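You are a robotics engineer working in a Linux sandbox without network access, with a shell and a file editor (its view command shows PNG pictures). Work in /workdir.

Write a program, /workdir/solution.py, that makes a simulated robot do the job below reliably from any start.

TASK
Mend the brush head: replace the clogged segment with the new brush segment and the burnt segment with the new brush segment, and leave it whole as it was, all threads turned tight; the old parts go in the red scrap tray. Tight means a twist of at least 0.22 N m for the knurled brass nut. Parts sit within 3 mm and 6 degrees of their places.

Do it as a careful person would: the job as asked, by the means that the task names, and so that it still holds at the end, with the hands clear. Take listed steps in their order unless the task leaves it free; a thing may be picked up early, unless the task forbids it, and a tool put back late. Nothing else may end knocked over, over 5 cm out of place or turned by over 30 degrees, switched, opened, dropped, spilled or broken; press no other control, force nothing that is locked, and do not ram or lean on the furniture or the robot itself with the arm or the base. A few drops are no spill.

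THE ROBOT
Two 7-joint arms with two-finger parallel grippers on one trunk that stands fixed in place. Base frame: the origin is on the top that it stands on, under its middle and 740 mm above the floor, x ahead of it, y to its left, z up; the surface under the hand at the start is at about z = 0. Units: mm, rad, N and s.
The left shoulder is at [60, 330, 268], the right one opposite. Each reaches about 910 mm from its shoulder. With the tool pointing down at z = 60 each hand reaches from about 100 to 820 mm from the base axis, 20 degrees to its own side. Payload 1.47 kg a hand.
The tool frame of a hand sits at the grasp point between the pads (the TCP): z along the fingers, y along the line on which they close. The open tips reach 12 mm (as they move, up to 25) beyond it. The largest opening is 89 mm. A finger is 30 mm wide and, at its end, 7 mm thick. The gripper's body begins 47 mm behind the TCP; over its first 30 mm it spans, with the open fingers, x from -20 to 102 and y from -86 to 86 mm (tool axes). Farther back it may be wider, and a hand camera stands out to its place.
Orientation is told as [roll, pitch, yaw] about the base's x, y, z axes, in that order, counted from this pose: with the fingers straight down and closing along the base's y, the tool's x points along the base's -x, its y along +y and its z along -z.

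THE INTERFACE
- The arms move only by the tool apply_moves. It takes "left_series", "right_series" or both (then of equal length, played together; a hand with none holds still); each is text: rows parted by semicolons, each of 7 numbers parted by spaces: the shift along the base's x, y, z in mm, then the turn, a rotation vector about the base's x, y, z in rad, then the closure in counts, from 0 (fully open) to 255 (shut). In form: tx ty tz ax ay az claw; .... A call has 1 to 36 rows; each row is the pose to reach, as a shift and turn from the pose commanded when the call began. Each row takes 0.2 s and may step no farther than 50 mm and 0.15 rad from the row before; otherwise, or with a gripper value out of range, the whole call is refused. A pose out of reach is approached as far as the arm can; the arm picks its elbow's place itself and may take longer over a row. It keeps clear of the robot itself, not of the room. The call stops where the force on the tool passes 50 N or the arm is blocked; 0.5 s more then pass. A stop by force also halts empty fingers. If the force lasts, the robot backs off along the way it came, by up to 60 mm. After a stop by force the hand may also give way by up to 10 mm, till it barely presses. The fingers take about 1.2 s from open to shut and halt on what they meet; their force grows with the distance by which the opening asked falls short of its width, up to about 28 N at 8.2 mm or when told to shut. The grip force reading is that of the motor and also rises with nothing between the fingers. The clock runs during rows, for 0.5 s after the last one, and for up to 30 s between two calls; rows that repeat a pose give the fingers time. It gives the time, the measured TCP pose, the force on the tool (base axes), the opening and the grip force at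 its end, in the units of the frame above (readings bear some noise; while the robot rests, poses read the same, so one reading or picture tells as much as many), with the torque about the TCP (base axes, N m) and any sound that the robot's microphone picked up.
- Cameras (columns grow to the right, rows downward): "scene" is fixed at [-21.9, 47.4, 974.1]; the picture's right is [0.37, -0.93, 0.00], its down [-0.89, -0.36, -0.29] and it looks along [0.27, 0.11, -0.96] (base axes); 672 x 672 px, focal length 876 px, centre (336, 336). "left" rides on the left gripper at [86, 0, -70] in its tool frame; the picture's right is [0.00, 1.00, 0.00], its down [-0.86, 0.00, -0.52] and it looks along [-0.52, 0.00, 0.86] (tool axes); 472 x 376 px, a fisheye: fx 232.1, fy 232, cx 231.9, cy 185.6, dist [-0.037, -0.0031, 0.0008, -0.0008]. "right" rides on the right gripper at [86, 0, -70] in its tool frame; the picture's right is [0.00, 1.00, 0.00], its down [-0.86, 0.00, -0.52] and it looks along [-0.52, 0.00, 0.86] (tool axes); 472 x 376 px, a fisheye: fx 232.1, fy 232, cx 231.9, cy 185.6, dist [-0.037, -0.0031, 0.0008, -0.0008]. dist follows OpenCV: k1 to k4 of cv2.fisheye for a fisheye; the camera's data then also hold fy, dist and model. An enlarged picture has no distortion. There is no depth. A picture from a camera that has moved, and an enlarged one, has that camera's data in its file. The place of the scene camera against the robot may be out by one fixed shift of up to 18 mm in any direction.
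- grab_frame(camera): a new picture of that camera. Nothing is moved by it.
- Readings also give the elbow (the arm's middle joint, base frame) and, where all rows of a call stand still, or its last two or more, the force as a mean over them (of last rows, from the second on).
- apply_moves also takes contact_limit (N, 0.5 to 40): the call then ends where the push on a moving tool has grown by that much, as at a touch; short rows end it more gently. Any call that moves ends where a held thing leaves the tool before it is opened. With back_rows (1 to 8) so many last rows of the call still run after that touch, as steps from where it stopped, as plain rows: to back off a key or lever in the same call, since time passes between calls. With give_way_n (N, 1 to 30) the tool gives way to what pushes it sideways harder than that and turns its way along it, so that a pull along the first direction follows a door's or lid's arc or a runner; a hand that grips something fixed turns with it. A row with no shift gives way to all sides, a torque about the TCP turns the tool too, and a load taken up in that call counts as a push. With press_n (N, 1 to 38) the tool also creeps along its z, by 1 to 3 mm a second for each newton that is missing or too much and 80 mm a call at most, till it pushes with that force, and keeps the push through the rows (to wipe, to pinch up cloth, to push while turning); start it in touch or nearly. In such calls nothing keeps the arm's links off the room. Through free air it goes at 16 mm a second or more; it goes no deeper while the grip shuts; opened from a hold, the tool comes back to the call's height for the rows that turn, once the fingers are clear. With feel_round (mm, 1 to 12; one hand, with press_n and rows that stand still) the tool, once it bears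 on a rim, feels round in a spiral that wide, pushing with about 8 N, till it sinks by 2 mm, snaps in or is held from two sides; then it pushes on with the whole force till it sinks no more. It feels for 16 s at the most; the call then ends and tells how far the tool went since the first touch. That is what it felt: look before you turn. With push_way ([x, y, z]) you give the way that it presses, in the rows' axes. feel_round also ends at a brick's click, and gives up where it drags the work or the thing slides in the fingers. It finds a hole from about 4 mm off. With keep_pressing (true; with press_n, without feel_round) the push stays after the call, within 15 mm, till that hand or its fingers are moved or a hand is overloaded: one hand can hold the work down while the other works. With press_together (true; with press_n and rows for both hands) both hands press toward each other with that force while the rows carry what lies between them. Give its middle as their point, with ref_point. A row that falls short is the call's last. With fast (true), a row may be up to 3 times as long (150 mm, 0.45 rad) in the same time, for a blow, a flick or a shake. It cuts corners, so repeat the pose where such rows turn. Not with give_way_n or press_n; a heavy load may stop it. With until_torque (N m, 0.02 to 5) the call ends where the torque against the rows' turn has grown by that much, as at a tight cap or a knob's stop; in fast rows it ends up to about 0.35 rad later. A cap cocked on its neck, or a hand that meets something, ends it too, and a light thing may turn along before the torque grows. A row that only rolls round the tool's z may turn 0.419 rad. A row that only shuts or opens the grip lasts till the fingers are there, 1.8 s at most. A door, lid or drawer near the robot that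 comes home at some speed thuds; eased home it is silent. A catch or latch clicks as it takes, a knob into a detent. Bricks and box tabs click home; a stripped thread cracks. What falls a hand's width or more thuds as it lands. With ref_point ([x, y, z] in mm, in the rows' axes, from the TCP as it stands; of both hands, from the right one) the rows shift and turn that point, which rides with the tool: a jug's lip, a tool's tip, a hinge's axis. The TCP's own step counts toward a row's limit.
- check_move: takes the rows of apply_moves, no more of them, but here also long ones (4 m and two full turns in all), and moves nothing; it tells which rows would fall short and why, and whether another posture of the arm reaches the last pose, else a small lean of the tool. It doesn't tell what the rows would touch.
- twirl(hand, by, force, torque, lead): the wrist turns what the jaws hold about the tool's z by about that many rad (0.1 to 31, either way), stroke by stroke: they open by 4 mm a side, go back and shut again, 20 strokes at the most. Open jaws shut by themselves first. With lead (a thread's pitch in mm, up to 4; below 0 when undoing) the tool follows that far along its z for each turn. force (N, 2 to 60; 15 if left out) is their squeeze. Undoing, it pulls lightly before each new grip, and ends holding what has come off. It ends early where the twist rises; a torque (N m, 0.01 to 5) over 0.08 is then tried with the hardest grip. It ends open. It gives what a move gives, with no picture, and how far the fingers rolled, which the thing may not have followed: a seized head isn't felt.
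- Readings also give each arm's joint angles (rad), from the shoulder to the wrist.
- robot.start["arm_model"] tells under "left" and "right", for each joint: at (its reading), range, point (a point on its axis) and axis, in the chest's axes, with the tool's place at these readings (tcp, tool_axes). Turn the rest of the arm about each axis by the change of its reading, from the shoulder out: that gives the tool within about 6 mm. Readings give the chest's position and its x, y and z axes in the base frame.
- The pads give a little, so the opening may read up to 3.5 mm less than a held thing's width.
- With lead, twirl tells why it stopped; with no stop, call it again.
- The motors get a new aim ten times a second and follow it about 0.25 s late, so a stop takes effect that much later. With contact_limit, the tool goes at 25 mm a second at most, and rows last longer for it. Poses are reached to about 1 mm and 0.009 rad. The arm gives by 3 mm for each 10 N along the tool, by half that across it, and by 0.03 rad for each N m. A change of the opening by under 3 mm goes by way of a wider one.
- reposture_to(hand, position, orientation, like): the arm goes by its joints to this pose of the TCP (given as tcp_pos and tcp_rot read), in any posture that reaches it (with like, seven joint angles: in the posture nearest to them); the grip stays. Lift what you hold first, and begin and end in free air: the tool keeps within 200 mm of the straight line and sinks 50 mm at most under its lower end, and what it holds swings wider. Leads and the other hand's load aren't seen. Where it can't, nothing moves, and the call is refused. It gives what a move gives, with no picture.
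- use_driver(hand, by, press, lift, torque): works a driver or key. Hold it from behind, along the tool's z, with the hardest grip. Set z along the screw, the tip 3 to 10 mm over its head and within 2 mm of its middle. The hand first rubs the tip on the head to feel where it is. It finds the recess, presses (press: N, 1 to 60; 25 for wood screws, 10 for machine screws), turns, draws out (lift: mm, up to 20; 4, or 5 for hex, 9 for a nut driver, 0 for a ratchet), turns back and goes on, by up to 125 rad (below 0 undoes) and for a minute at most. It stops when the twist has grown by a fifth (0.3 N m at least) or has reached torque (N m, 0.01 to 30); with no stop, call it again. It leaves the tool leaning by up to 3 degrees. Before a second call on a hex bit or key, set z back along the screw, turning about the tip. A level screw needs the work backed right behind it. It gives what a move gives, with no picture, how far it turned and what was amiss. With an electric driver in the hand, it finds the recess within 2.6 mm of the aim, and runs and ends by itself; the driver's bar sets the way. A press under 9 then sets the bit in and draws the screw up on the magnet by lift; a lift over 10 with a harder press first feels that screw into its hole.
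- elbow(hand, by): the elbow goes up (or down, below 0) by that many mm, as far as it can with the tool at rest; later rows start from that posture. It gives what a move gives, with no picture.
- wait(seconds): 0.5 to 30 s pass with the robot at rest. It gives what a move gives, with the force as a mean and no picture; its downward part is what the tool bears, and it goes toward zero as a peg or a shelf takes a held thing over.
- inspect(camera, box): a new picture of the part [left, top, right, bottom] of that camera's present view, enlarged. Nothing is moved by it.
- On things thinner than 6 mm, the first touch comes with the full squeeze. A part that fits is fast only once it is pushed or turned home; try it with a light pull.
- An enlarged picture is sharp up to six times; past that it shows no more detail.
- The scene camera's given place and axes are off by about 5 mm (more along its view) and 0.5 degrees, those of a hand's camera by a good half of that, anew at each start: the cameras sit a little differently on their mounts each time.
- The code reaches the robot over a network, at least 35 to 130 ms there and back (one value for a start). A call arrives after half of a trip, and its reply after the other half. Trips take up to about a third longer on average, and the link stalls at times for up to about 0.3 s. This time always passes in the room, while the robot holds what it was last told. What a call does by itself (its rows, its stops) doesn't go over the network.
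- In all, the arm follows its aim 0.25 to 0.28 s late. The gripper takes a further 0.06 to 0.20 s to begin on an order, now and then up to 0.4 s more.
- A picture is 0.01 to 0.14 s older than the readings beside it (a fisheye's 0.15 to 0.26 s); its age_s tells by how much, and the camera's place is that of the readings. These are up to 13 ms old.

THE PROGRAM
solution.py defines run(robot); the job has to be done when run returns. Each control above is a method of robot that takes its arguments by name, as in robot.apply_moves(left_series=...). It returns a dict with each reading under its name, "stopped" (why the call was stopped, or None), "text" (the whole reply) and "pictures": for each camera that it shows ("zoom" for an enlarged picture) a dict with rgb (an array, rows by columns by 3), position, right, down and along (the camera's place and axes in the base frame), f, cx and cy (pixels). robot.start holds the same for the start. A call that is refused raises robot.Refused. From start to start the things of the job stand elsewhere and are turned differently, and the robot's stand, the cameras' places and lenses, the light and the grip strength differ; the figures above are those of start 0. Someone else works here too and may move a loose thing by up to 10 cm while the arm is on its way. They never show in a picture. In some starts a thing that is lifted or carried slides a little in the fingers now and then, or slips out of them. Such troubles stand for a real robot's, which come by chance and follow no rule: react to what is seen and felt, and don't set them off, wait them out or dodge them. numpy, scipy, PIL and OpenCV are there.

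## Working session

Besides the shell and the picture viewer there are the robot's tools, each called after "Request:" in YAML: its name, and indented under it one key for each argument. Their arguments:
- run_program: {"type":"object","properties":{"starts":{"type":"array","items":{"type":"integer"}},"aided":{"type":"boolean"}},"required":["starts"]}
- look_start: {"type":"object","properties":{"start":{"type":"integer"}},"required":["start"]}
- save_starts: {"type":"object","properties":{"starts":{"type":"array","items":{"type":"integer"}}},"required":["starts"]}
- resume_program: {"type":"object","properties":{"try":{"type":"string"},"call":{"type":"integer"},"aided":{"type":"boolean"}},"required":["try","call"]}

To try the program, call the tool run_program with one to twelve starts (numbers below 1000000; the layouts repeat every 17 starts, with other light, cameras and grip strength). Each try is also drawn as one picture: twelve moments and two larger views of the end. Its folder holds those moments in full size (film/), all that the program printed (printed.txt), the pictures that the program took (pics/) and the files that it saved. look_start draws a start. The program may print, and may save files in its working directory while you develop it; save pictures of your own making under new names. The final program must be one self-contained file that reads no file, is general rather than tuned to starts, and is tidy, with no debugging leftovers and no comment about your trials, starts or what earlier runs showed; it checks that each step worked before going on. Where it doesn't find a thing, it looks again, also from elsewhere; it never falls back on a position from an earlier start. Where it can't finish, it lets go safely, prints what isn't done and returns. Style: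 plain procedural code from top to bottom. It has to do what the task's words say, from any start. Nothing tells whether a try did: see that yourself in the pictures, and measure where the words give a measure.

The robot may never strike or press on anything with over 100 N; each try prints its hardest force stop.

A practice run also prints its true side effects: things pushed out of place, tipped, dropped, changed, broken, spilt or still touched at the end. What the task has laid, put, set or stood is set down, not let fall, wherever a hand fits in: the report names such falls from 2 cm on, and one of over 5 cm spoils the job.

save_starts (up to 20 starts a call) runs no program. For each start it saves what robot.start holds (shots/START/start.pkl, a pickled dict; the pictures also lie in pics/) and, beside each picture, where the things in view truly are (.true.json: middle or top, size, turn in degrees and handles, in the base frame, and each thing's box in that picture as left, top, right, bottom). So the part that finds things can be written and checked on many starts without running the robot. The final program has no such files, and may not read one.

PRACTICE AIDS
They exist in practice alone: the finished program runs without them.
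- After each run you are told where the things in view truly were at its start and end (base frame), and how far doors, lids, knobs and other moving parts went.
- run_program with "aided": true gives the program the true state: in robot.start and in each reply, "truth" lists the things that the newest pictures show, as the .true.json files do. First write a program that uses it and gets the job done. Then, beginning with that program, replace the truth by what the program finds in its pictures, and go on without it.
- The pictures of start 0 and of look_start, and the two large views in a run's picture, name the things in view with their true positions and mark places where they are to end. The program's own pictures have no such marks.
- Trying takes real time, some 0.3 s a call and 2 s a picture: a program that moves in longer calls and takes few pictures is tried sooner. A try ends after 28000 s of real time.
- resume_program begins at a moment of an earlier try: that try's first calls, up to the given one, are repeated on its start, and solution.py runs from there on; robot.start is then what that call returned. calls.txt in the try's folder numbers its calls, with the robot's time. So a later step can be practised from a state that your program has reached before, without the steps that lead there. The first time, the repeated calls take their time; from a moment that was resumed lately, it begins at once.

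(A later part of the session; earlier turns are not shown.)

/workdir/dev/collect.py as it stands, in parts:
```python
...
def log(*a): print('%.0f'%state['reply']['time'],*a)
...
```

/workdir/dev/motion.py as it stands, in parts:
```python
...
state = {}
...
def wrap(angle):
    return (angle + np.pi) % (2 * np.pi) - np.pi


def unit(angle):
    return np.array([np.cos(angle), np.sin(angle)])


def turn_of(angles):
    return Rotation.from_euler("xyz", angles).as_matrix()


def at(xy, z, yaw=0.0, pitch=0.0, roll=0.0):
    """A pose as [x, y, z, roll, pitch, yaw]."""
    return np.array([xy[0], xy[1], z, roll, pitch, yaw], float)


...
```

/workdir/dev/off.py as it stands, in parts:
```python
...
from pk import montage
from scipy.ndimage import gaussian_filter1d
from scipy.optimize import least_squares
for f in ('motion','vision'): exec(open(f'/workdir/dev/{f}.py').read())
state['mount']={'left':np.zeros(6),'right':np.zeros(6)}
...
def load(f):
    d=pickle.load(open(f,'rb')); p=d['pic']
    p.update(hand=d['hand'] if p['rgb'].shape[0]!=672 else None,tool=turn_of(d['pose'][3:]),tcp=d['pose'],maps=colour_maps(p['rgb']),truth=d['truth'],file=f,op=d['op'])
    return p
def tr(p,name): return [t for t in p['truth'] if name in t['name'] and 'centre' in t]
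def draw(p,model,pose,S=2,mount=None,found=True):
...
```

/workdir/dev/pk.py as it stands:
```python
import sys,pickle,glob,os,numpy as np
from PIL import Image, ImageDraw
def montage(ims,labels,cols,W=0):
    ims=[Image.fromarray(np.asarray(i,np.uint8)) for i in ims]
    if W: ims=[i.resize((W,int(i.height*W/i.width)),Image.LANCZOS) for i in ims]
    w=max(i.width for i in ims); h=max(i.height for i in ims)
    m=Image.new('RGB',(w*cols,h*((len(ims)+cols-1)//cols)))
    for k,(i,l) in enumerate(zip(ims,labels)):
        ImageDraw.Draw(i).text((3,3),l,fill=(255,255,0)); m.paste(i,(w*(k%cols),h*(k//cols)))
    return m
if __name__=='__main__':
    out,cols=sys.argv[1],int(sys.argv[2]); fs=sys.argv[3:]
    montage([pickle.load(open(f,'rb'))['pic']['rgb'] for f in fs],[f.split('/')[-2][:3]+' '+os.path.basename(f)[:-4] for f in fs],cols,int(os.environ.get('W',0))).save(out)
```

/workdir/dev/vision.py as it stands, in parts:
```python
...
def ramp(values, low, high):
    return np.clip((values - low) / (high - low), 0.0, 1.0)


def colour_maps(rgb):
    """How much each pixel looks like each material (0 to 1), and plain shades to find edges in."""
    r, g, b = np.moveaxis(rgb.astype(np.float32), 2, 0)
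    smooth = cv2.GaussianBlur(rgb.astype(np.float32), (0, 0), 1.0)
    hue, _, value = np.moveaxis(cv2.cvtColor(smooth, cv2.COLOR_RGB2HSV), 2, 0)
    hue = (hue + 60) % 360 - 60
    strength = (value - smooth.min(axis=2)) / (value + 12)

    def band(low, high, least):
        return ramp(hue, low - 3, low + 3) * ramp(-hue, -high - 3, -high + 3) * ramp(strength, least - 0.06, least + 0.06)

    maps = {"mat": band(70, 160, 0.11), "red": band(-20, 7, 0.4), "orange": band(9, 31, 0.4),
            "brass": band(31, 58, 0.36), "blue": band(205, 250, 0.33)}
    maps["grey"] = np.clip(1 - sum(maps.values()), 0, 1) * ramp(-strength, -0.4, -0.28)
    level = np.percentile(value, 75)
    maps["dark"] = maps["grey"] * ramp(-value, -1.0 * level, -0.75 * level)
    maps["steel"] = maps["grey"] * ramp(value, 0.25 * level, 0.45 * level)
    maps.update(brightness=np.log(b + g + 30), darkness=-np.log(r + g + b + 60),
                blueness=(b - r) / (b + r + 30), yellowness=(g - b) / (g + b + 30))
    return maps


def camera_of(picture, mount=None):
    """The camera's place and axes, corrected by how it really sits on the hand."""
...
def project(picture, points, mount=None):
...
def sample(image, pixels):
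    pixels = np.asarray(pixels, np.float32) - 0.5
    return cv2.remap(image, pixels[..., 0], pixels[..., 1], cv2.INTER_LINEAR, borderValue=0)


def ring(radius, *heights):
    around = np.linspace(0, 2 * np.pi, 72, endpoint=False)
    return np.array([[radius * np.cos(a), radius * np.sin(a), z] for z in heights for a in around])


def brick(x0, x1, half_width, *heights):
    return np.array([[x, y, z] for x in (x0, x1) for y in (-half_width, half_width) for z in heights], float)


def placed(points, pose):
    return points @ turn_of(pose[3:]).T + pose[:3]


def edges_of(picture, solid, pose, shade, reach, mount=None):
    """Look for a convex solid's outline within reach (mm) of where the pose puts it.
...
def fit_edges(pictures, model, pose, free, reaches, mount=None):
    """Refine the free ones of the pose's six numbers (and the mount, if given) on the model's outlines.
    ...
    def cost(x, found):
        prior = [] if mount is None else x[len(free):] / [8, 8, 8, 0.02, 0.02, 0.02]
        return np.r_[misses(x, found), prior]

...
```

View /tmp/a.png

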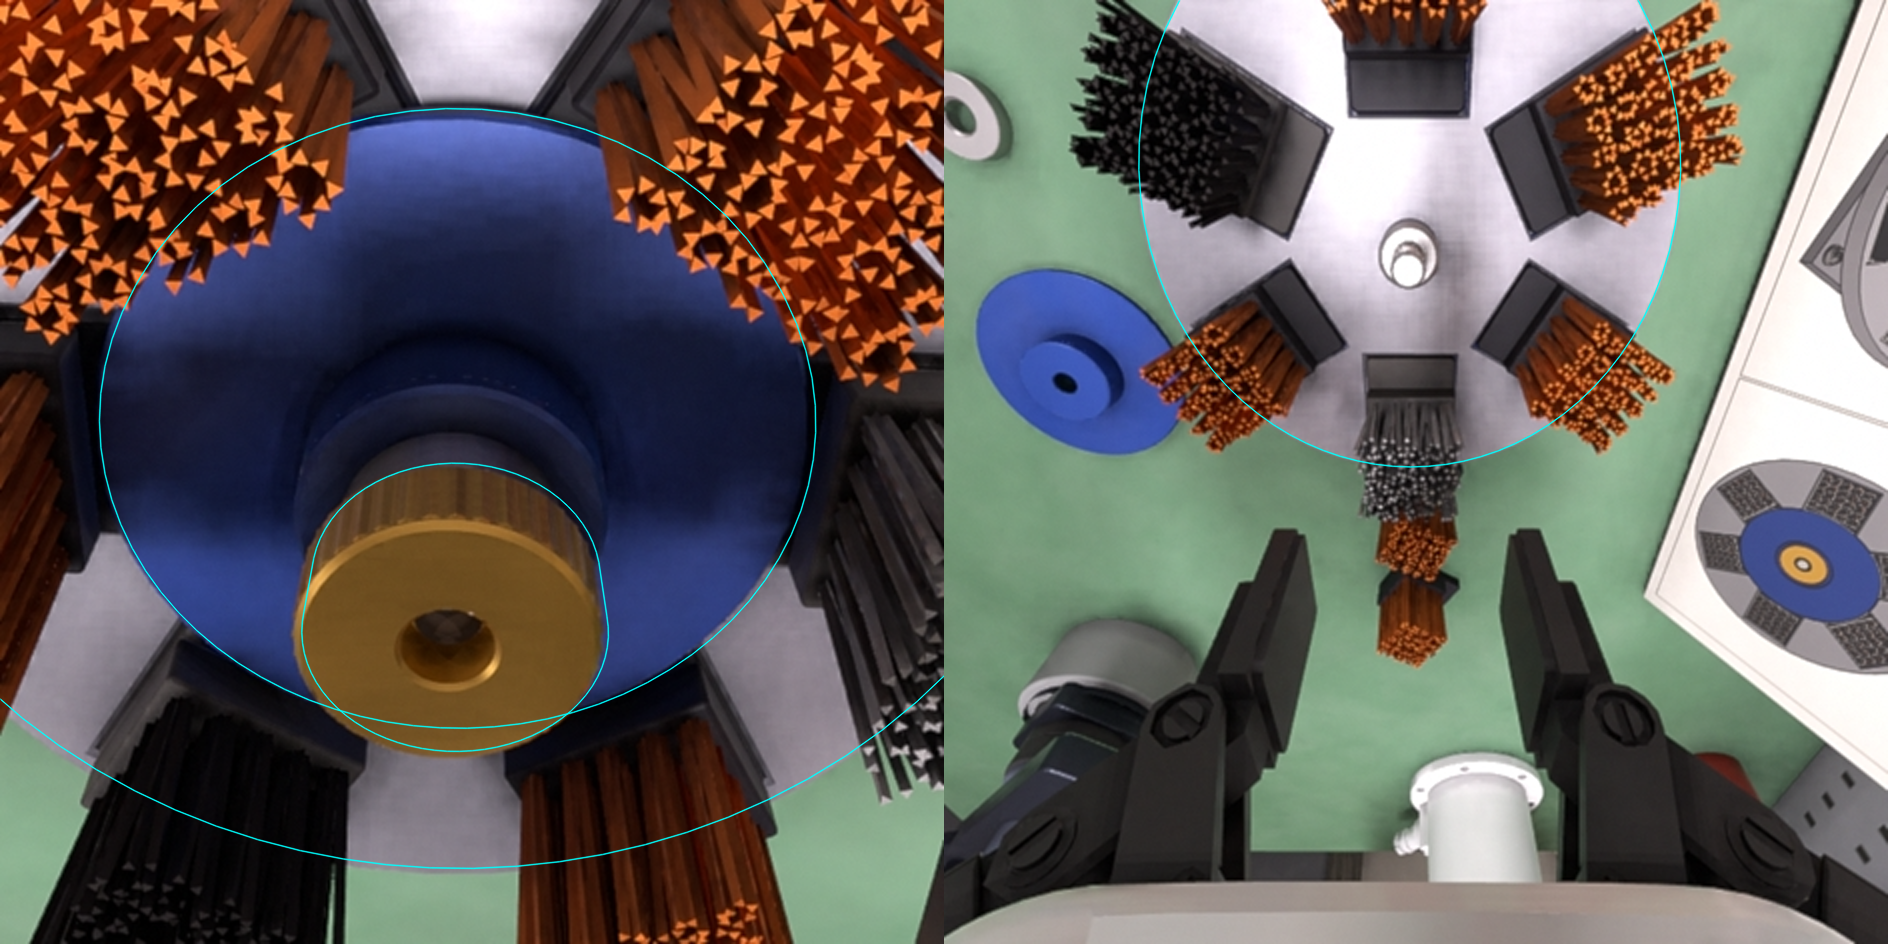

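```bash
cd /workdir && cat > /tmp/t.py <<'EOF'
exec(open('/workdir/dev/off.py').read())
R='/workdir/runs/'
state['mount']['left']=np.r_[-3.41,1.78,-3.62,np.radians([0.01,0.11,0.03])]
PL=(ring(88.7,52),'brightness',1); DI=(ring(48.4,56.2,58.7),'blueness',1); NU=(np.r_[ring(17,85,95),ring(16,84,96)],'yellowness',1)
for f in sorted(glob.glob(R+'016_start6/s*.pkl'))[3:]:
    p=load(f); n=int(f.split('/')[-1][1:4])
    if np.linalg.norm(p['tcp'][:2]-[364,60])>80: continue
    M=[PL]+([DI] if n<=21 and n not in(8,9) or n>=62 else [])+([NU] if n<8 else [])
    pose,_,a=fit_edges([p],M,at([364.5,60],0),[0,1],[3,2,1])
    print(f.split('/')[-1][:-4].ljust(14),p['tcp'][:3],np.degrees(p['tcp'][3:]),pose[:2]-[364,60],round(a,2),p['age_s'])
EOF
python3 /tmp/t.py
```

```text
s004_head      [364.3  59.6 149.8] [ 0.11 -0.17 18.22] [0.82 0.13] 0.71 0.251
s005_head      [363.5  58.7 190.1] [  0.11   0.11 138.31] [1.04 0.05] 0.78 0.24
s006_head      [363.3  59.1 149.6] [   0.     -0.11 -101.36] [ 0.84 -0.1 ] 0.75 0.243
s007_head      [364.3  60.2 135.7] [  0.     0.11 138.48] [0.96 0.88] 0.31 0.246
s008_gripped   [364.6  59.  120.9] [  0.11   0.   -78.5 ] [1.11 0.37] 0.1 0.241
s009_lifted    [364.9  59.8 165.7] [  0.11   0.11 -78.5 ] [1.46 0.2 ] 0.26 0.251
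s013_high      [363.9  60.1 159.4] [  0.    -0.11 138.31] [0.94 0.02] 0.64 0.254
s014_pre       [363.4  60.3 147.1] [  0.    -0.23 138.2 ] [0.59 0.02] 0.27 0.233
s015_gripped   [364.   59.6  99.1] [  0.    -0.11 138.2 ] [ 0.63 -0.78] 0.12 0.255
s016_lifted    [363.6  59.2 164.7] [  0.    -0.11 138.2 ] [ 0.75 -0.01] 0.47 0.243
s020_high      [363.1  60.4 158.6] [ -0.11  -0.11 138.31] [ 1.01 -0.06] 0.66 0.245
s021_pre       [363.1  60.9 136.1] [ -0.23  -0.23 138.31] [ 1.13 -0.84] 0.21 0.234
s022_gripped   [364.   59.9  84.9] [ -0.11  -0.11 138.37] [ 0.77 -2.47] 0.05 0.246
s023_lifted    [364.   59.4 162.8] [ -0.11  -0.23 138.31] [1.38 0.71] 0.22 0.235
s027_bare      [364.   59.4 169.3] [  0.23  -0.11 138.2 ] [0.8  0.17] 0.58 0.248
s028_high      [317.9  13.8 159. ] [   0.      0.   -134.87] [0.71 0.11] 0.42 0.251
s029_pre       [317.3  14.1 136.8] [   0.      0.   -134.87] [ 1.12 -0.13] 0.09 0.24
s030_gripped   [317.3  13.3  88.3] [   0.11    0.   -134.87] [-4.88 -1.38] 0.05 0.249
s031_lifted    [318.1  13.6 164.6] [   0.      0.   -134.87] [ 0.84 -0.06] 0.18 0.248
s039_arrived   [318.3  14.   97.8] [  -0.11   -0.11 -135.1 ] [ 2.17 -0.44] 0.02 0.261
s040_down      [316.7  12.9  94.4] [  -0.11   -0.11 -135.1 ] [ 1.73 -1.3 ] 0.03 0.238
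s041_left      [315.6  14.  163. ] [  -0.11   -0.11 -135.1 ] [0.6  0.43] 0.46 0.253
s042_high      [347.4 123.5 159.6] [ -0.11  -0.11 105.08] [0.65 0.29] 0.39 0.259
s043_pre       [346.4 124.1 138.2] [ -0.11  -0.11 105.08] [1.3  0.12] 0.07 0.248
s044_gripped   [346.4 124.1  88.1] [ -0.11   0.   105.08] [ 1.86 -0.17] 0.05 0.248
s045_lifted    [345.7 123.3 164.5] [ -0.11  -0.11 105.08] [0.67 0.02] 0.18 0.247
s053_arrived   [347.1 124.   97.5] [  0.11  -0.29 104.79] [ 0.82 -0.01] 0.05 0.241
s054_down      [347.4 124.   88.7] [ -0.11  -0.11 104.91] [0.04 0.27] 0.05 0.232
s055_left      [345.6 122.2 164.9] [ -0.11  -0.11 104.91] [0.41 0.34] 0.4 0.257
s060_arrived   [366.7  59.9 130. ] [  0.52   0.23 138.37] [0.78 0.09] 0.13 0.253
s061_down      [363.5  59.7 129.7] [  0.     0.   138.43] [1.01 0.08] 0.11 0.245
s062_left      [362.1  59.2 164.6] [  0.     0.   138.43] [0.73 0.18] 0.6 0.235
s067_arrived   [364.1  60.9 121.7] [  0.11   0.23 138.48] [ 0.83 -0.65] 0.15 0.261
s068_down      [364.9  59.7 100. ] [  0.11   0.23 138.48] [ 0.93 -0.21] 0.18 0.253
s069_left      [366.2  59.2 165.8] [  0.11   0.23 138.48] [1.14 0.08] 0.6 0.245
s074_arrived   [364.7  60.3 123.2] [  0.11   0.11 -78.38] [1.7  0.02] 0.28 0.241
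s075_down      [364.3  59.3 115.1] [  0.     0.11 -78.5 ] [ 1.01 -0.03] 0.28 0.257
s076_left      [365.2  61.1 164.5] [   0.      0.   -174.92] [ 0.78 -0.  ] 0.62 0.234
```

```bash
cd /workdir && cat > /tmp/t.py <<'EOF'
exec(open('/workdir/dev/off.py').read())
R='/workdir/runs/'
state['mount']['left']=np.r_[-3.41,1.78,-3.62,np.radians([0.01,0.11,0.03])]
C=np.array([364.85,60.05])
def L(n): return load(glob.glob(R+f'016_start6/s{n:03d}*')[0])
def bright(im): return (255*(im/255.)**0.6).astype(np.uint8)
ims=[]
FOOT=[(brick(-22,22,17,0,8),),(brick(-10,22,17,8,16),),(brick(-10,22,16,16,52),)]
for n in (36,38):
    p=L(n); t=min(tr(p,'brush'),key=lambda t:np.linalg.norm(t['centre'][:2]-p['tcp'][:2])); p['rgb']=bright(p['rgb'])
    pose=at(np.array(t['centre'][:2])+[.5,0],t['centre'][2]-26.3,np.radians(t['yaw']))
    ims.append(draw(p,FOOT,pose,3,found=False)[350:1350,350:1050]); 
p=L(29); p['rgb']=bright(p['rgb'])
M=[(placed(brick(36.5,83.5,18.5,52),at((0,0),0,k*np.pi/3)),) for k in range(6)]
ims.append(draw(p,M,at(C,0,np.radians(-135)),3,found=False)[0:1000,100:800])
montage(ims,['']*3,3).save('/tmp/a.png')
EOF
python3 /tmp/t.py
```

```text
(no output)
```

View /tmp/a.png

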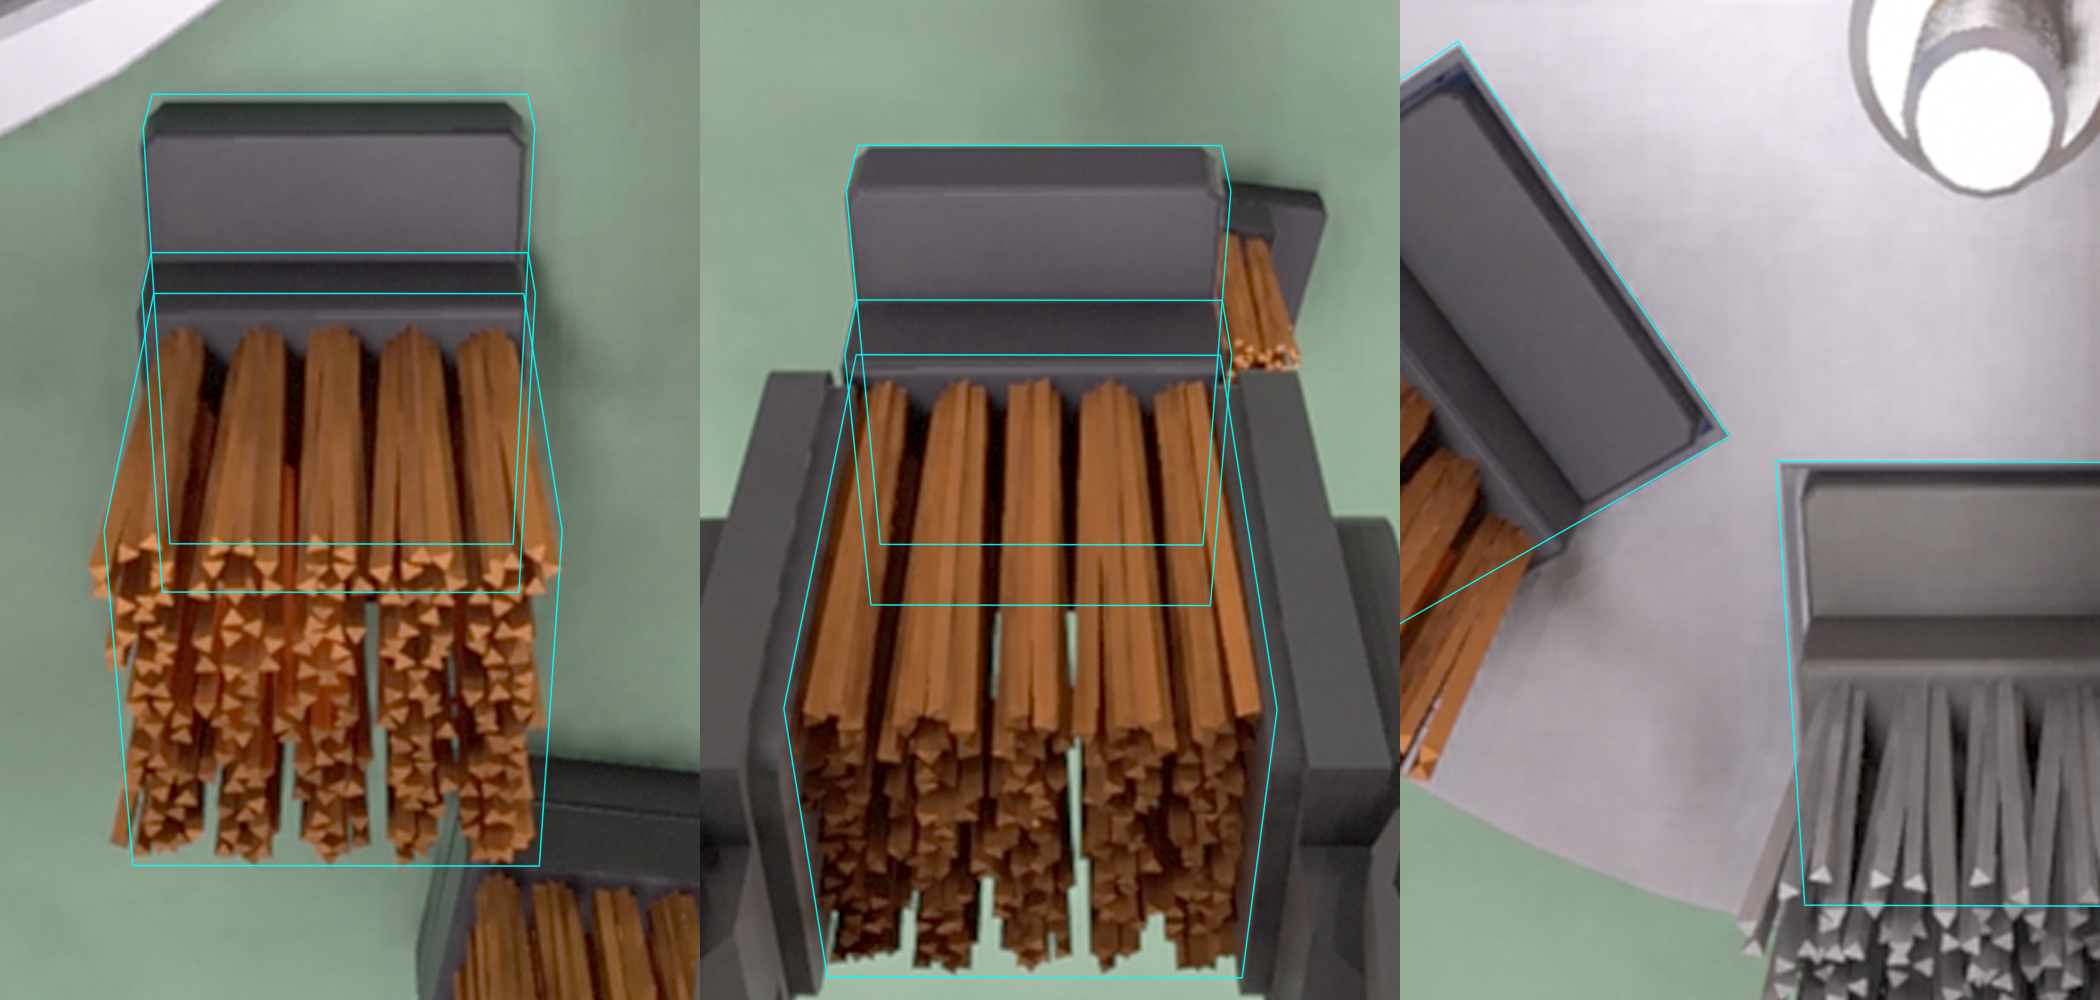

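```bash
cd /workdir && cat > /tmp/t.py <<'EOF'
exec(open('/workdir/dev/off.py').read())
R='/workdir/runs/'
def L(n): return load(glob.glob(R+f'016_start6/s{n:03d}*')[0])
ns=(64,65,66,67,68,71,72,74,57,60)
montage([L(n)['rgb'][110:430,76:396] for n in ns],[str(n) for n in ns],5,400).save('/tmp/a.png')
EOF
python3 /tmp/t.py
```

```text
(no output)
```

View /tmp/a.png

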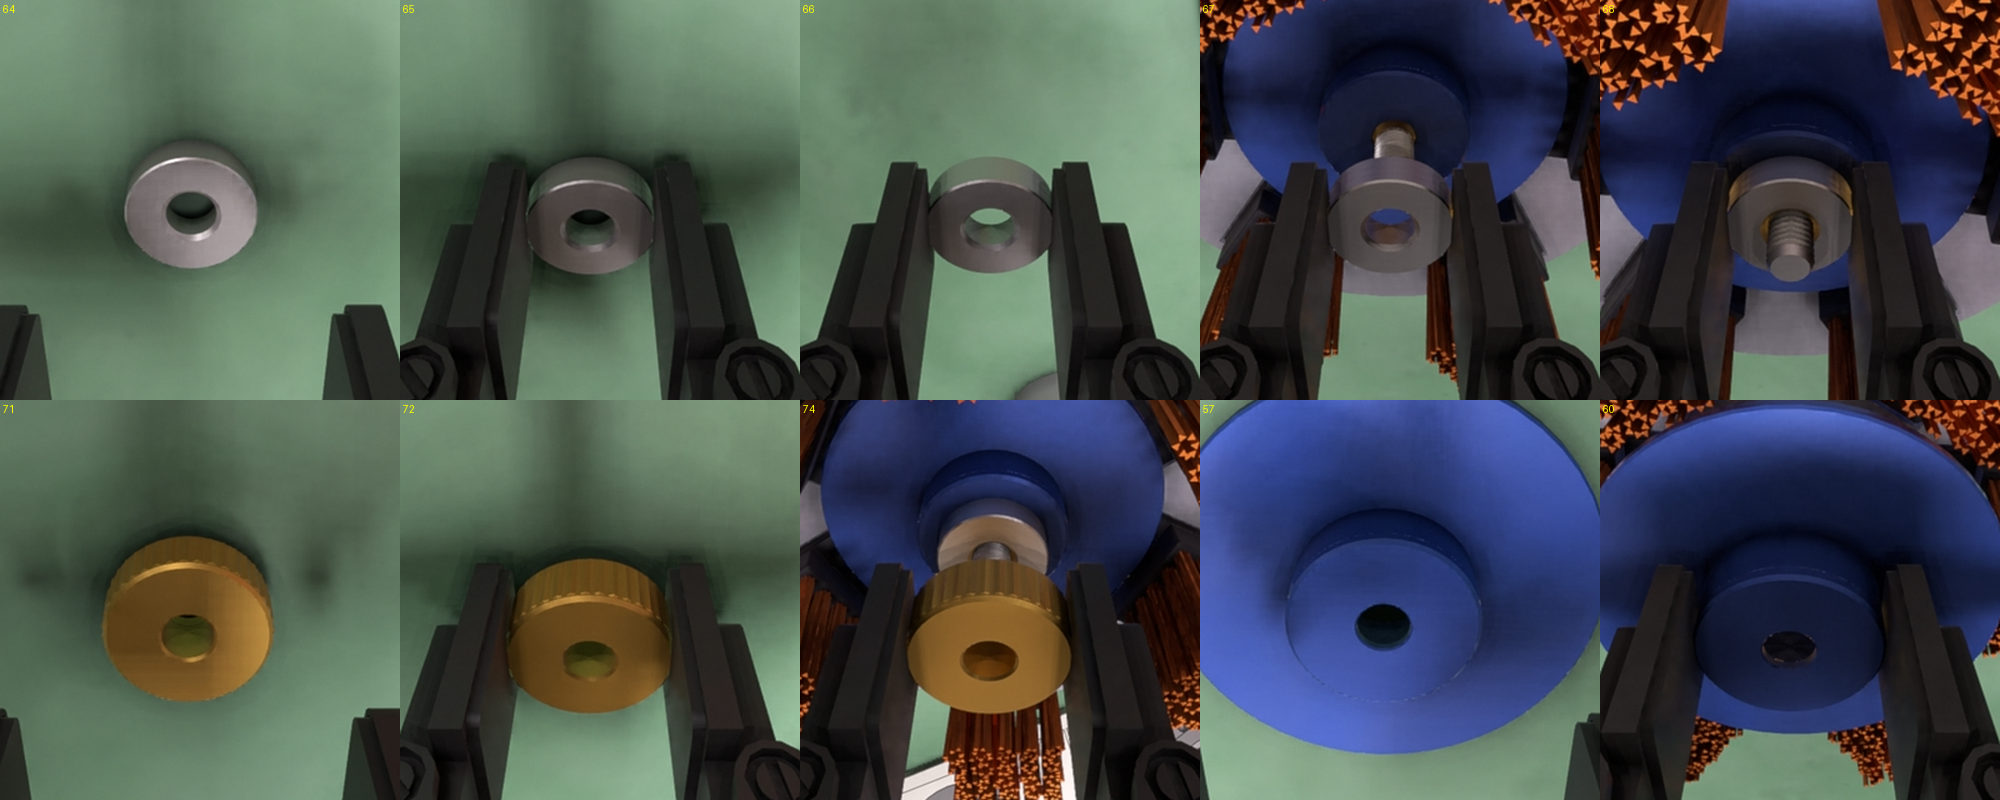

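```bash
cd /workdir && python3 - <<'EOF'
s=open('dev/vision.py').read()
s=s.replace('''    maps = {"mat": band(70, 160, 0.11), "red": band(-20, 7, 0.4), "orange": band(9, 31, 0.4),
            "brass": band(31, 58, 0.36), "blue": band(205, 250, 0.33)}
    maps["grey"] = np.clip(1 - sum(maps.values()), 0, 1) * ramp(-strength, -0.4, -0.28)
    level = np.percentile(value, 75)
    maps["dark"] = maps["grey"] * ramp(-value, -1.0 * level, -0.75 * level)
    maps["steel"] = maps["grey"] * ramp(value, 0.25 * level, 0.45 * level)
    maps.update(brightness=np.log(b + g + 30), darkness=-np.log(r + g + b + 60),
                blueness=(b - r) / (b + r + 30), yellowness=(g - b) / (g + b + 30))
''','''    level = np.percentile(value, 75)
    maps = {"mat": band(70, 160, 0.11) * ramp(value, 0.2 * level, 0.32 * level), "red": band(-20, 7, 0.4),
            "orange": band(9, 31, 0.4), "brass": band(31, 58, 0.36), "blue": band(205, 250, 0.33)}
    maps["grey"] = np.clip(1 - sum(maps.values()), 0, 1)
    maps["dark"] = maps["grey"] * ramp(-value, -1.0 * level, -0.75 * level)
    maps.update(value=value, brightness=np.sqrt(b + g) / 10, darkness=-np.sqrt(r + g + b) / 12,
                blueness=(b - r) / (b + r + 30), redness=2 * (r - g) / (r + g + 30))
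''')
s=s.replace('''def ring(radius, *heights):
    around = np.linspace(0, 2 * np.pi, 72, endpoint=False)
    return np.array([[radius * np.cos(a), radius * np.sin(a), z] for z in heights for a in around])


def brick(x0, x1, half_width, *heights):
    return np.array([[x, y, z] for x in (x0, x1) for y in (-half_width, half_width) for z in heights], float)


def placed(points, pose):
    return points @ turn_of(pose[3:]).T + pose[:3]


''','')
s=s.replace("[8, 8, 8, 0.02, 0.02, 0.02]","[3, 3, 3, 0.004, 0.004, 0.004]")
s+='''

def plan_view(picture, centre, z, half, step=1.0):
    """For a square of the level plane at height z (rows along y), where each point lies in the picture."""
    ticks = np.arange(-half, half + step / 2, step)
    x, y = np.meshgrid(centre[0] + ticks, centre[1] + ticks)
    return np.dstack([x, y]), project(picture, np.dstack([x, y, np.full_like(x, z)]))


def disc_mean(image, radius):
    ticks = np.arange(-int(radius), int(radius) + 1)
    kernel = (np.hypot(*np.meshgrid(ticks, ticks)) <= radius).astype(np.float32)
    return cv2.filter2D(image, -1, kernel / kernel.sum(), borderType=cv2.BORDER_CONSTANT)


def blobs(picture, colour, radius, z, centre, half):
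    """Places where a patch of this colour and about this radius has mat or tray round it."""
    step = 3.0
    grid, pixels = plan_view(picture, centre, z, half, step)
    shade = sample(picture["maps"][colour], pixels)
    ground = sample(picture["maps"]["mat"] + picture["maps"]["red"] * (colour != "red"), pixels)
    inner, outer = disc_mean(shade, 0.8 * radius / step), disc_mean(shade, (radius + 40) / step)
    score = (inner - outer) * (inner > 0.5) * (disc_mean(ground, (radius + 40) / step) > 0.12)
    peaks = (score == maximum_filter(score, int(2 * radius / step))) & (score > 0.25)
    return list(grid[peaks])


def match(picture, pieces, xy, turns, slack=16):
    """The resting pose near xy whose outline and colours fit the picture best, and how well (1 at best)."""
    corners = np.concatenate([solid for solid, _ in pieces])
    eye = camera_of(picture)[0]
    z = 0.5 * corners[:, 2].max()
    size = int(np.linalg.norm(corners - [0, 0, z], axis=1).max() * 1.5)
    _, pixels = plan_view(picture, xy, z, size + slack)
    mat = sample(picture["maps"]["mat"], pixels)
    seen = sample(np.ones_like(picture["maps"]["mat"]), pixels)
    evidence = {colour: sample(picture["maps"][colour], pixels) * 1.3 - 0.3 * seen - 0.7 * mat for _, colour in pieces}
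    best = (-np.inf, None, 0.0)
    for turn in turns:
        turned = placed(corners, np.r_[0, 0, 0, turn])
        pose = np.r_[xy - (turned[:, :2].min(axis=0) + turned[:, :2].max(axis=0)) / 2, -turned[:, 2].min(), turn]
        masks = {colour: np.zeros((2 * size + 1,) * 2, np.uint8) for colour in evidence}
        for solid, colour in sorted(pieces, key=lambda piece: placed(piece[0], pose)[:, 2].mean()):
            rays = placed(solid, pose) - eye
            flat = eye[:2] + rays[:, :2] * (z - eye[2]) / rays[:, 2:] - xy + size
            hull = cv2.convexHull(np.round(flat * 16).astype(np.int32))
            for name, mask in masks.items():
                cv2.fillConvexPoly(mask, hull, int(name == colour), shift=4)
        score = sum(cv2.matchTemplate(evidence[name], mask.astype(np.float32), cv2.TM_CCORR) for name, mask in masks.items())
        _, top, _, shift = cv2.minMaxLoc(score)
        if top > best[0]:
            pose[:2] += np.array(shift) - slack
            best = (top, pose, top / max(1, sum(mask.sum() for mask in masks.values())))
    return best[1:]
'''
open('dev/vision.py','w').write(s)
open('dev/parts.py','w').write('''# ---------------------------------------------------------------- the parts
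def ring(radius, *heights):
    around = np.linspace(0, 2 * np.pi, 72, endpoint=False)
    return np.array([[radius * np.cos(a), radius * np.sin(a), z] for z in heights for a in around])


def brick(x0, x1, half_width, *heights):
    return np.array([[x, y, z] for x in (x0, x1) for y in (-half_width, half_width) for z in heights], float)


def placed(points, pose):
    return points @ turn_of(pose[3:]).T + pose[:3]


NUT = np.r_[ring(17, 5, 15), ring(16, 4, 16)]
WASHER = np.r_[ring(14, 0.6, 7.4), ring(13.4, 0, 8)]
DISC = ring(48.4, 2.2, 4.7)
PLATTER = ring(88.6, 52)
FOOT, BLOCK, BRISTLES = brick(-28, 16, 17, 0, 8), brick(-16, 16, 17, 8, 18), brick(-15.5, 15.5, 15.5, 18, 52)
POCKET = brick(-29.5, 17.5, 18.5, 6)
TRAY = np.r_[brick(-85, 85, 65, 35), brick(-77, 77, 57, 0)]
''')
s=open('dev/off.py').read().replace("('motion','vision')","('motion','parts','vision')").replace("import gaussian_filter1d","import gaussian_filter1d, maximum_filter")
open('dev/off.py','w').write(s)
EOF
cat > /tmp/t.py <<'EOF'
exec(open('/workdir/dev/off.py').read())
import time
R='/workdir/runs/'
HEAD=[(PLATTER,'brightness',1),(DISC+[0,0,54],'blueness',.5),(NUT+[0,0,80],'redness',1)]
SEG=[(FOOT,'dark'),(BLOCK,'dark'),(BRISTLES,'orange')]
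yaws=np.arange(0,2*np.pi,np.radians(7.5))
TURNS=[(r,p,y) for r,p in ((0,0),(np.pi/2,0),(-np.pi/2,0),(0,np.pi/2),(0,-1.3),(np.pi,0)) for y in yaws]
ims=[]
for r in ['016_start6','017_start2','017_start12','017_start15']:
    P=[load(f) for f in sorted(glob.glob(R+f'{r}/s*_head.pkl'))][:3]
    C=np.array(tr(P[0],'nut')[0]['centre'][:2])
    pose,m,a=fit_edges(P,HEAD,at(C+[3,-3],0),[0,1],[10,6,3,1.5,1],np.zeros(6)); state['mount'][P[0]['hand']]=m
    print(r,pose[:2]-C,m[:3],np.degrees(m[3:]),round(a,2))
    for f in sorted(glob.glob(R+f'{r}/s*.pkl')):
        if not any(k in f for k in('survey','hover','036_','050_','035_')) and not ('017' in r and 'pre' in f): continue
        p=load(f)
        for xy in blobs(p,'orange',17,38,C,400):
            if np.linalg.norm(xy-C)<100: continue
            t=time.time(); pose,q=match(p,SEG,xy,TURNS); t=time.time()-t
            T=min(tr(p,'brush'),key=lambda t:np.linalg.norm(t['centre'][:2]-xy)); y=np.radians(T['yaw'])
            print('  ',f.split('/')[-1][:-4],pose[:2]-T['centre'][:2]-6*unit(y),np.degrees([pose[3],pose[4],wrap(pose[5]-y)]),'q%.2f t%.1f'%(q,t))
        if 'survey' in f:
            for xy in blobs(p,'red',65,30,C,400):
                t=time.time(); pose,q=match(p,[(TRAY,'red')],xy,[(0,0,y) for y in np.arange(0,np.pi,.06)],30); t=time.time()-t
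                T=tr(p,'tray')[0]; print('   tray',pose[:2]-T['centre'][:2],np.degrees(wrap(2*(pose[5]-np.radians(T['yaw'])))/2).round(1),'q%.2f t%.1f'%(q,t))
EOF
python3 /tmp/t.py
```

```text
016_start6 [0.78 0.06] [-2.91 -1.58 -3.59] [-0.05  0.26  2.33] 0.6
   s035_high [ 2.8  -3.05] [0. 0. 2.] q0.70 t0.5
   s035_high [ 0.06 -0.15] [0.  0.  1.5] q0.80 t0.5
   s036_pre [35.34 -2.85] [   0.    -74.48 -103.  ] q0.26 t0.5
   s036_pre [-0.94 -0.15] [0.  0.  1.5] q0.72 t0.5
   s050_pre [ 1.8  -0.05] [0. 0. 2.] q0.68 t0.5
017_start2 [-0.42 -0.66] [ 1.24  1.46 -0.61] [-0.01  0.21  0.01] 0.6
   s001_survey [3.15 6.14] [   0.     0.  -162.5] q0.72 t0.5
   s001_survey [3.15 6.14] [   0.     0.  -162.5] q0.73 t0.5
   s001_survey [3.86 5.79] [   0.    0. -170.] q0.70 t0.5
   s001_survey [3.86 5.79] [   0.    0. -170.] q0.70 t0.5
   s001_survey [3.86 5.79] [   0.    0. -170.] q0.70 t0.5
   s001_survey [3.15 6.14] [   0.     0.  -162.5] q0.74 t0.5
   s001_survey [3.86 5.79] [   0.    0. -170.] q0.71 t0.5
   s001_survey [3.15 8.14] [   0.     0.  -162.5] q0.73 t0.5
   s001_survey [1.86 2.4 ] [ 0.  0. 10.] q0.61 t0.5
   s001_survey [0.61 0.6 ] [0. 0. 7.] q0.62 t0.5
   s001_survey [0.61 0.6 ] [0. 0. 7.] q0.62 t0.5
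   s001_survey [-0.39  0.6 ] [0. 0. 7.] q0.62 t0.5
   s001_survey [-0.39  0.6 ] [0. 0. 7.] q0.63 t0.5
   tray [-5.  2.] -0.4 q0.75 t0.2
   tray [-1. -6.] -0.4 q0.71 t0.2
   s006_hover [-1.39 -0.65] [ 0.  0. -5.] q0.75 t0.5
   s007_pre [-1.39 -0.65] [ 0.  0. -5.] q0.78 t0.5
   s008_hover [-0.04 -0.97] [ 0.   0.  -0.5] q0.75 t0.5
   s009_hover [ 0.2  -2.16] [0.  0.  2.5] q0.69 t0.5
   s009_hover [ 0.2  -2.16] [0.  0.  2.5] q0.71 t0.5
   s009_hover [ 0.2  -2.16] [0.  0.  2.5] q0.71 t0.5
   s009_hover [ 0.2  -1.16] [0.  0.  2.5] q0.71 t0.5
   s009_hover [ 0.2  -2.16] [0.  0.  2.5] q0.71 t0.5
   s009_hover [ 0.2  -2.16] [0.  0.  2.5] q0.72 t0.5
   s009_hover [ 0.2  -2.16] [0.  0.  2.5] q0.72 t0.5
   s009_hover [ 0.2  -1.16] [0.  0.  2.5] q0.72 t0.5
   s009_hover [ 0.2  -1.16] [0.  0.  2.5] q0.72 t0.5
   s009_hover [ 0.2  -1.16] [0.  0.  2.5] q0.73 t0.5
   s009_hover [ 0.2  -2.16] [0.  0.  2.5] q0.72 t0.5
   s009_hover [ 0.2  -1.16] [0.  0.  2.5] q0.73 t0.5
   s009_hover [ 0.2  -1.16] [0.  0.  2.5] q0.73 t0.5
   s009_hover [ 0.2  -1.16] [0.  0.  2.5] q0.74 t0.5
   s009_hover [ 0.2  -1.16] [0.  0.  2.5] q0.74 t0.5
   s009_hover [ 0.2  -1.16] [0.  0.  2.5] q0.74 t0.5
   s009_hover [ 0.2  -1.16] [0.  0.  2.5] q0.75 t0.5
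   s009_hover [ 0.2  -1.16] [0.  0.  2.5] q0.75 t0.5
   s009_hover [ 0.2  -1.16] [0.  0.  2.5] q0.75 t0.5
   s009_hover [ 0.2  -1.16] [0.  0.  2.5] q0.76 t0.5
   s009_hover [ 0.2  -1.16] [0.  0.  2.5] q0.75 t0.5
   s009_hover [ 0.2  -1.16] [0.  0.  2.5] q0.75 t0.5
   s009_hover [ 0.2  -1.16] [0.  0.  2.5] q0.76 t0.5
   s009_hover [ 0.2  -1.16] [0.  0.  2.5] q0.75 t0.5
   s009_hover [ 0.2  -0.16] [0.  0.  2.5] q0.76 t0.5
   s009_hover [ 0.2  -0.16] [0.  0.  2.5] q0.76 t0.5
   s009_hover [ 0.2  -0.16] [0.  0.  2.5] q0.76 t0.5
   s009_hover [ 0.2  -0.16] [0.  0.  2.5] q0.78 t0.5
   s009_hover [-1.04 -0.97] [ 0.   0.  -0.5] q0.77 t0.5
   s010_pre [-1.04 -1.97] [ 0.   0.  -0.5] q0.72 t0.5
017_start12 [ 0.19 -0.04] [ 1.99 -0.7  -3.44] [ 0.25  0.48 -0.01] 0.56
   s001_survey [0.7  1.65] [  0.    0.  -68.5] q0.53 t0.5
   s001_survey [-0.   1.3] [  0.   0. -61.] q0.55 t0.5
   s001_survey [1.45 1.9 ] [  0.   0. -76.] q0.53 t0.5
   s001_survey [0.7  1.65] [  0.    0.  -68.5] q0.54 t0.5
   s001_survey [-0.   1.3] [  0.   0. -61.] q0.56 t0.5
   s001_survey [-0.   1.3] [  0.   0. -61.] q0.58 t0.5
   s001_survey [1.45 1.9 ] [  0.   0. -76.] q0.53 t0.5
   s001_survey [-0.64  1.3 ] [ 0.   0.  -4.5] q0.64 t0.5Traceback (most recent call last):
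  File "/tmp/t.py", line 25, in <module>
    T=tr(p,'tray')[0]; print('   tray',pose[:2]-T['centre'][:2],np.degrees(wrap(2*(pose[5]-np.radians(T['yaw'])))/2).round(1),'q%.2f t%.1f'%(q,t))
      ~~~~~~~~~~~~^^^
IndexError: list index out of range
```

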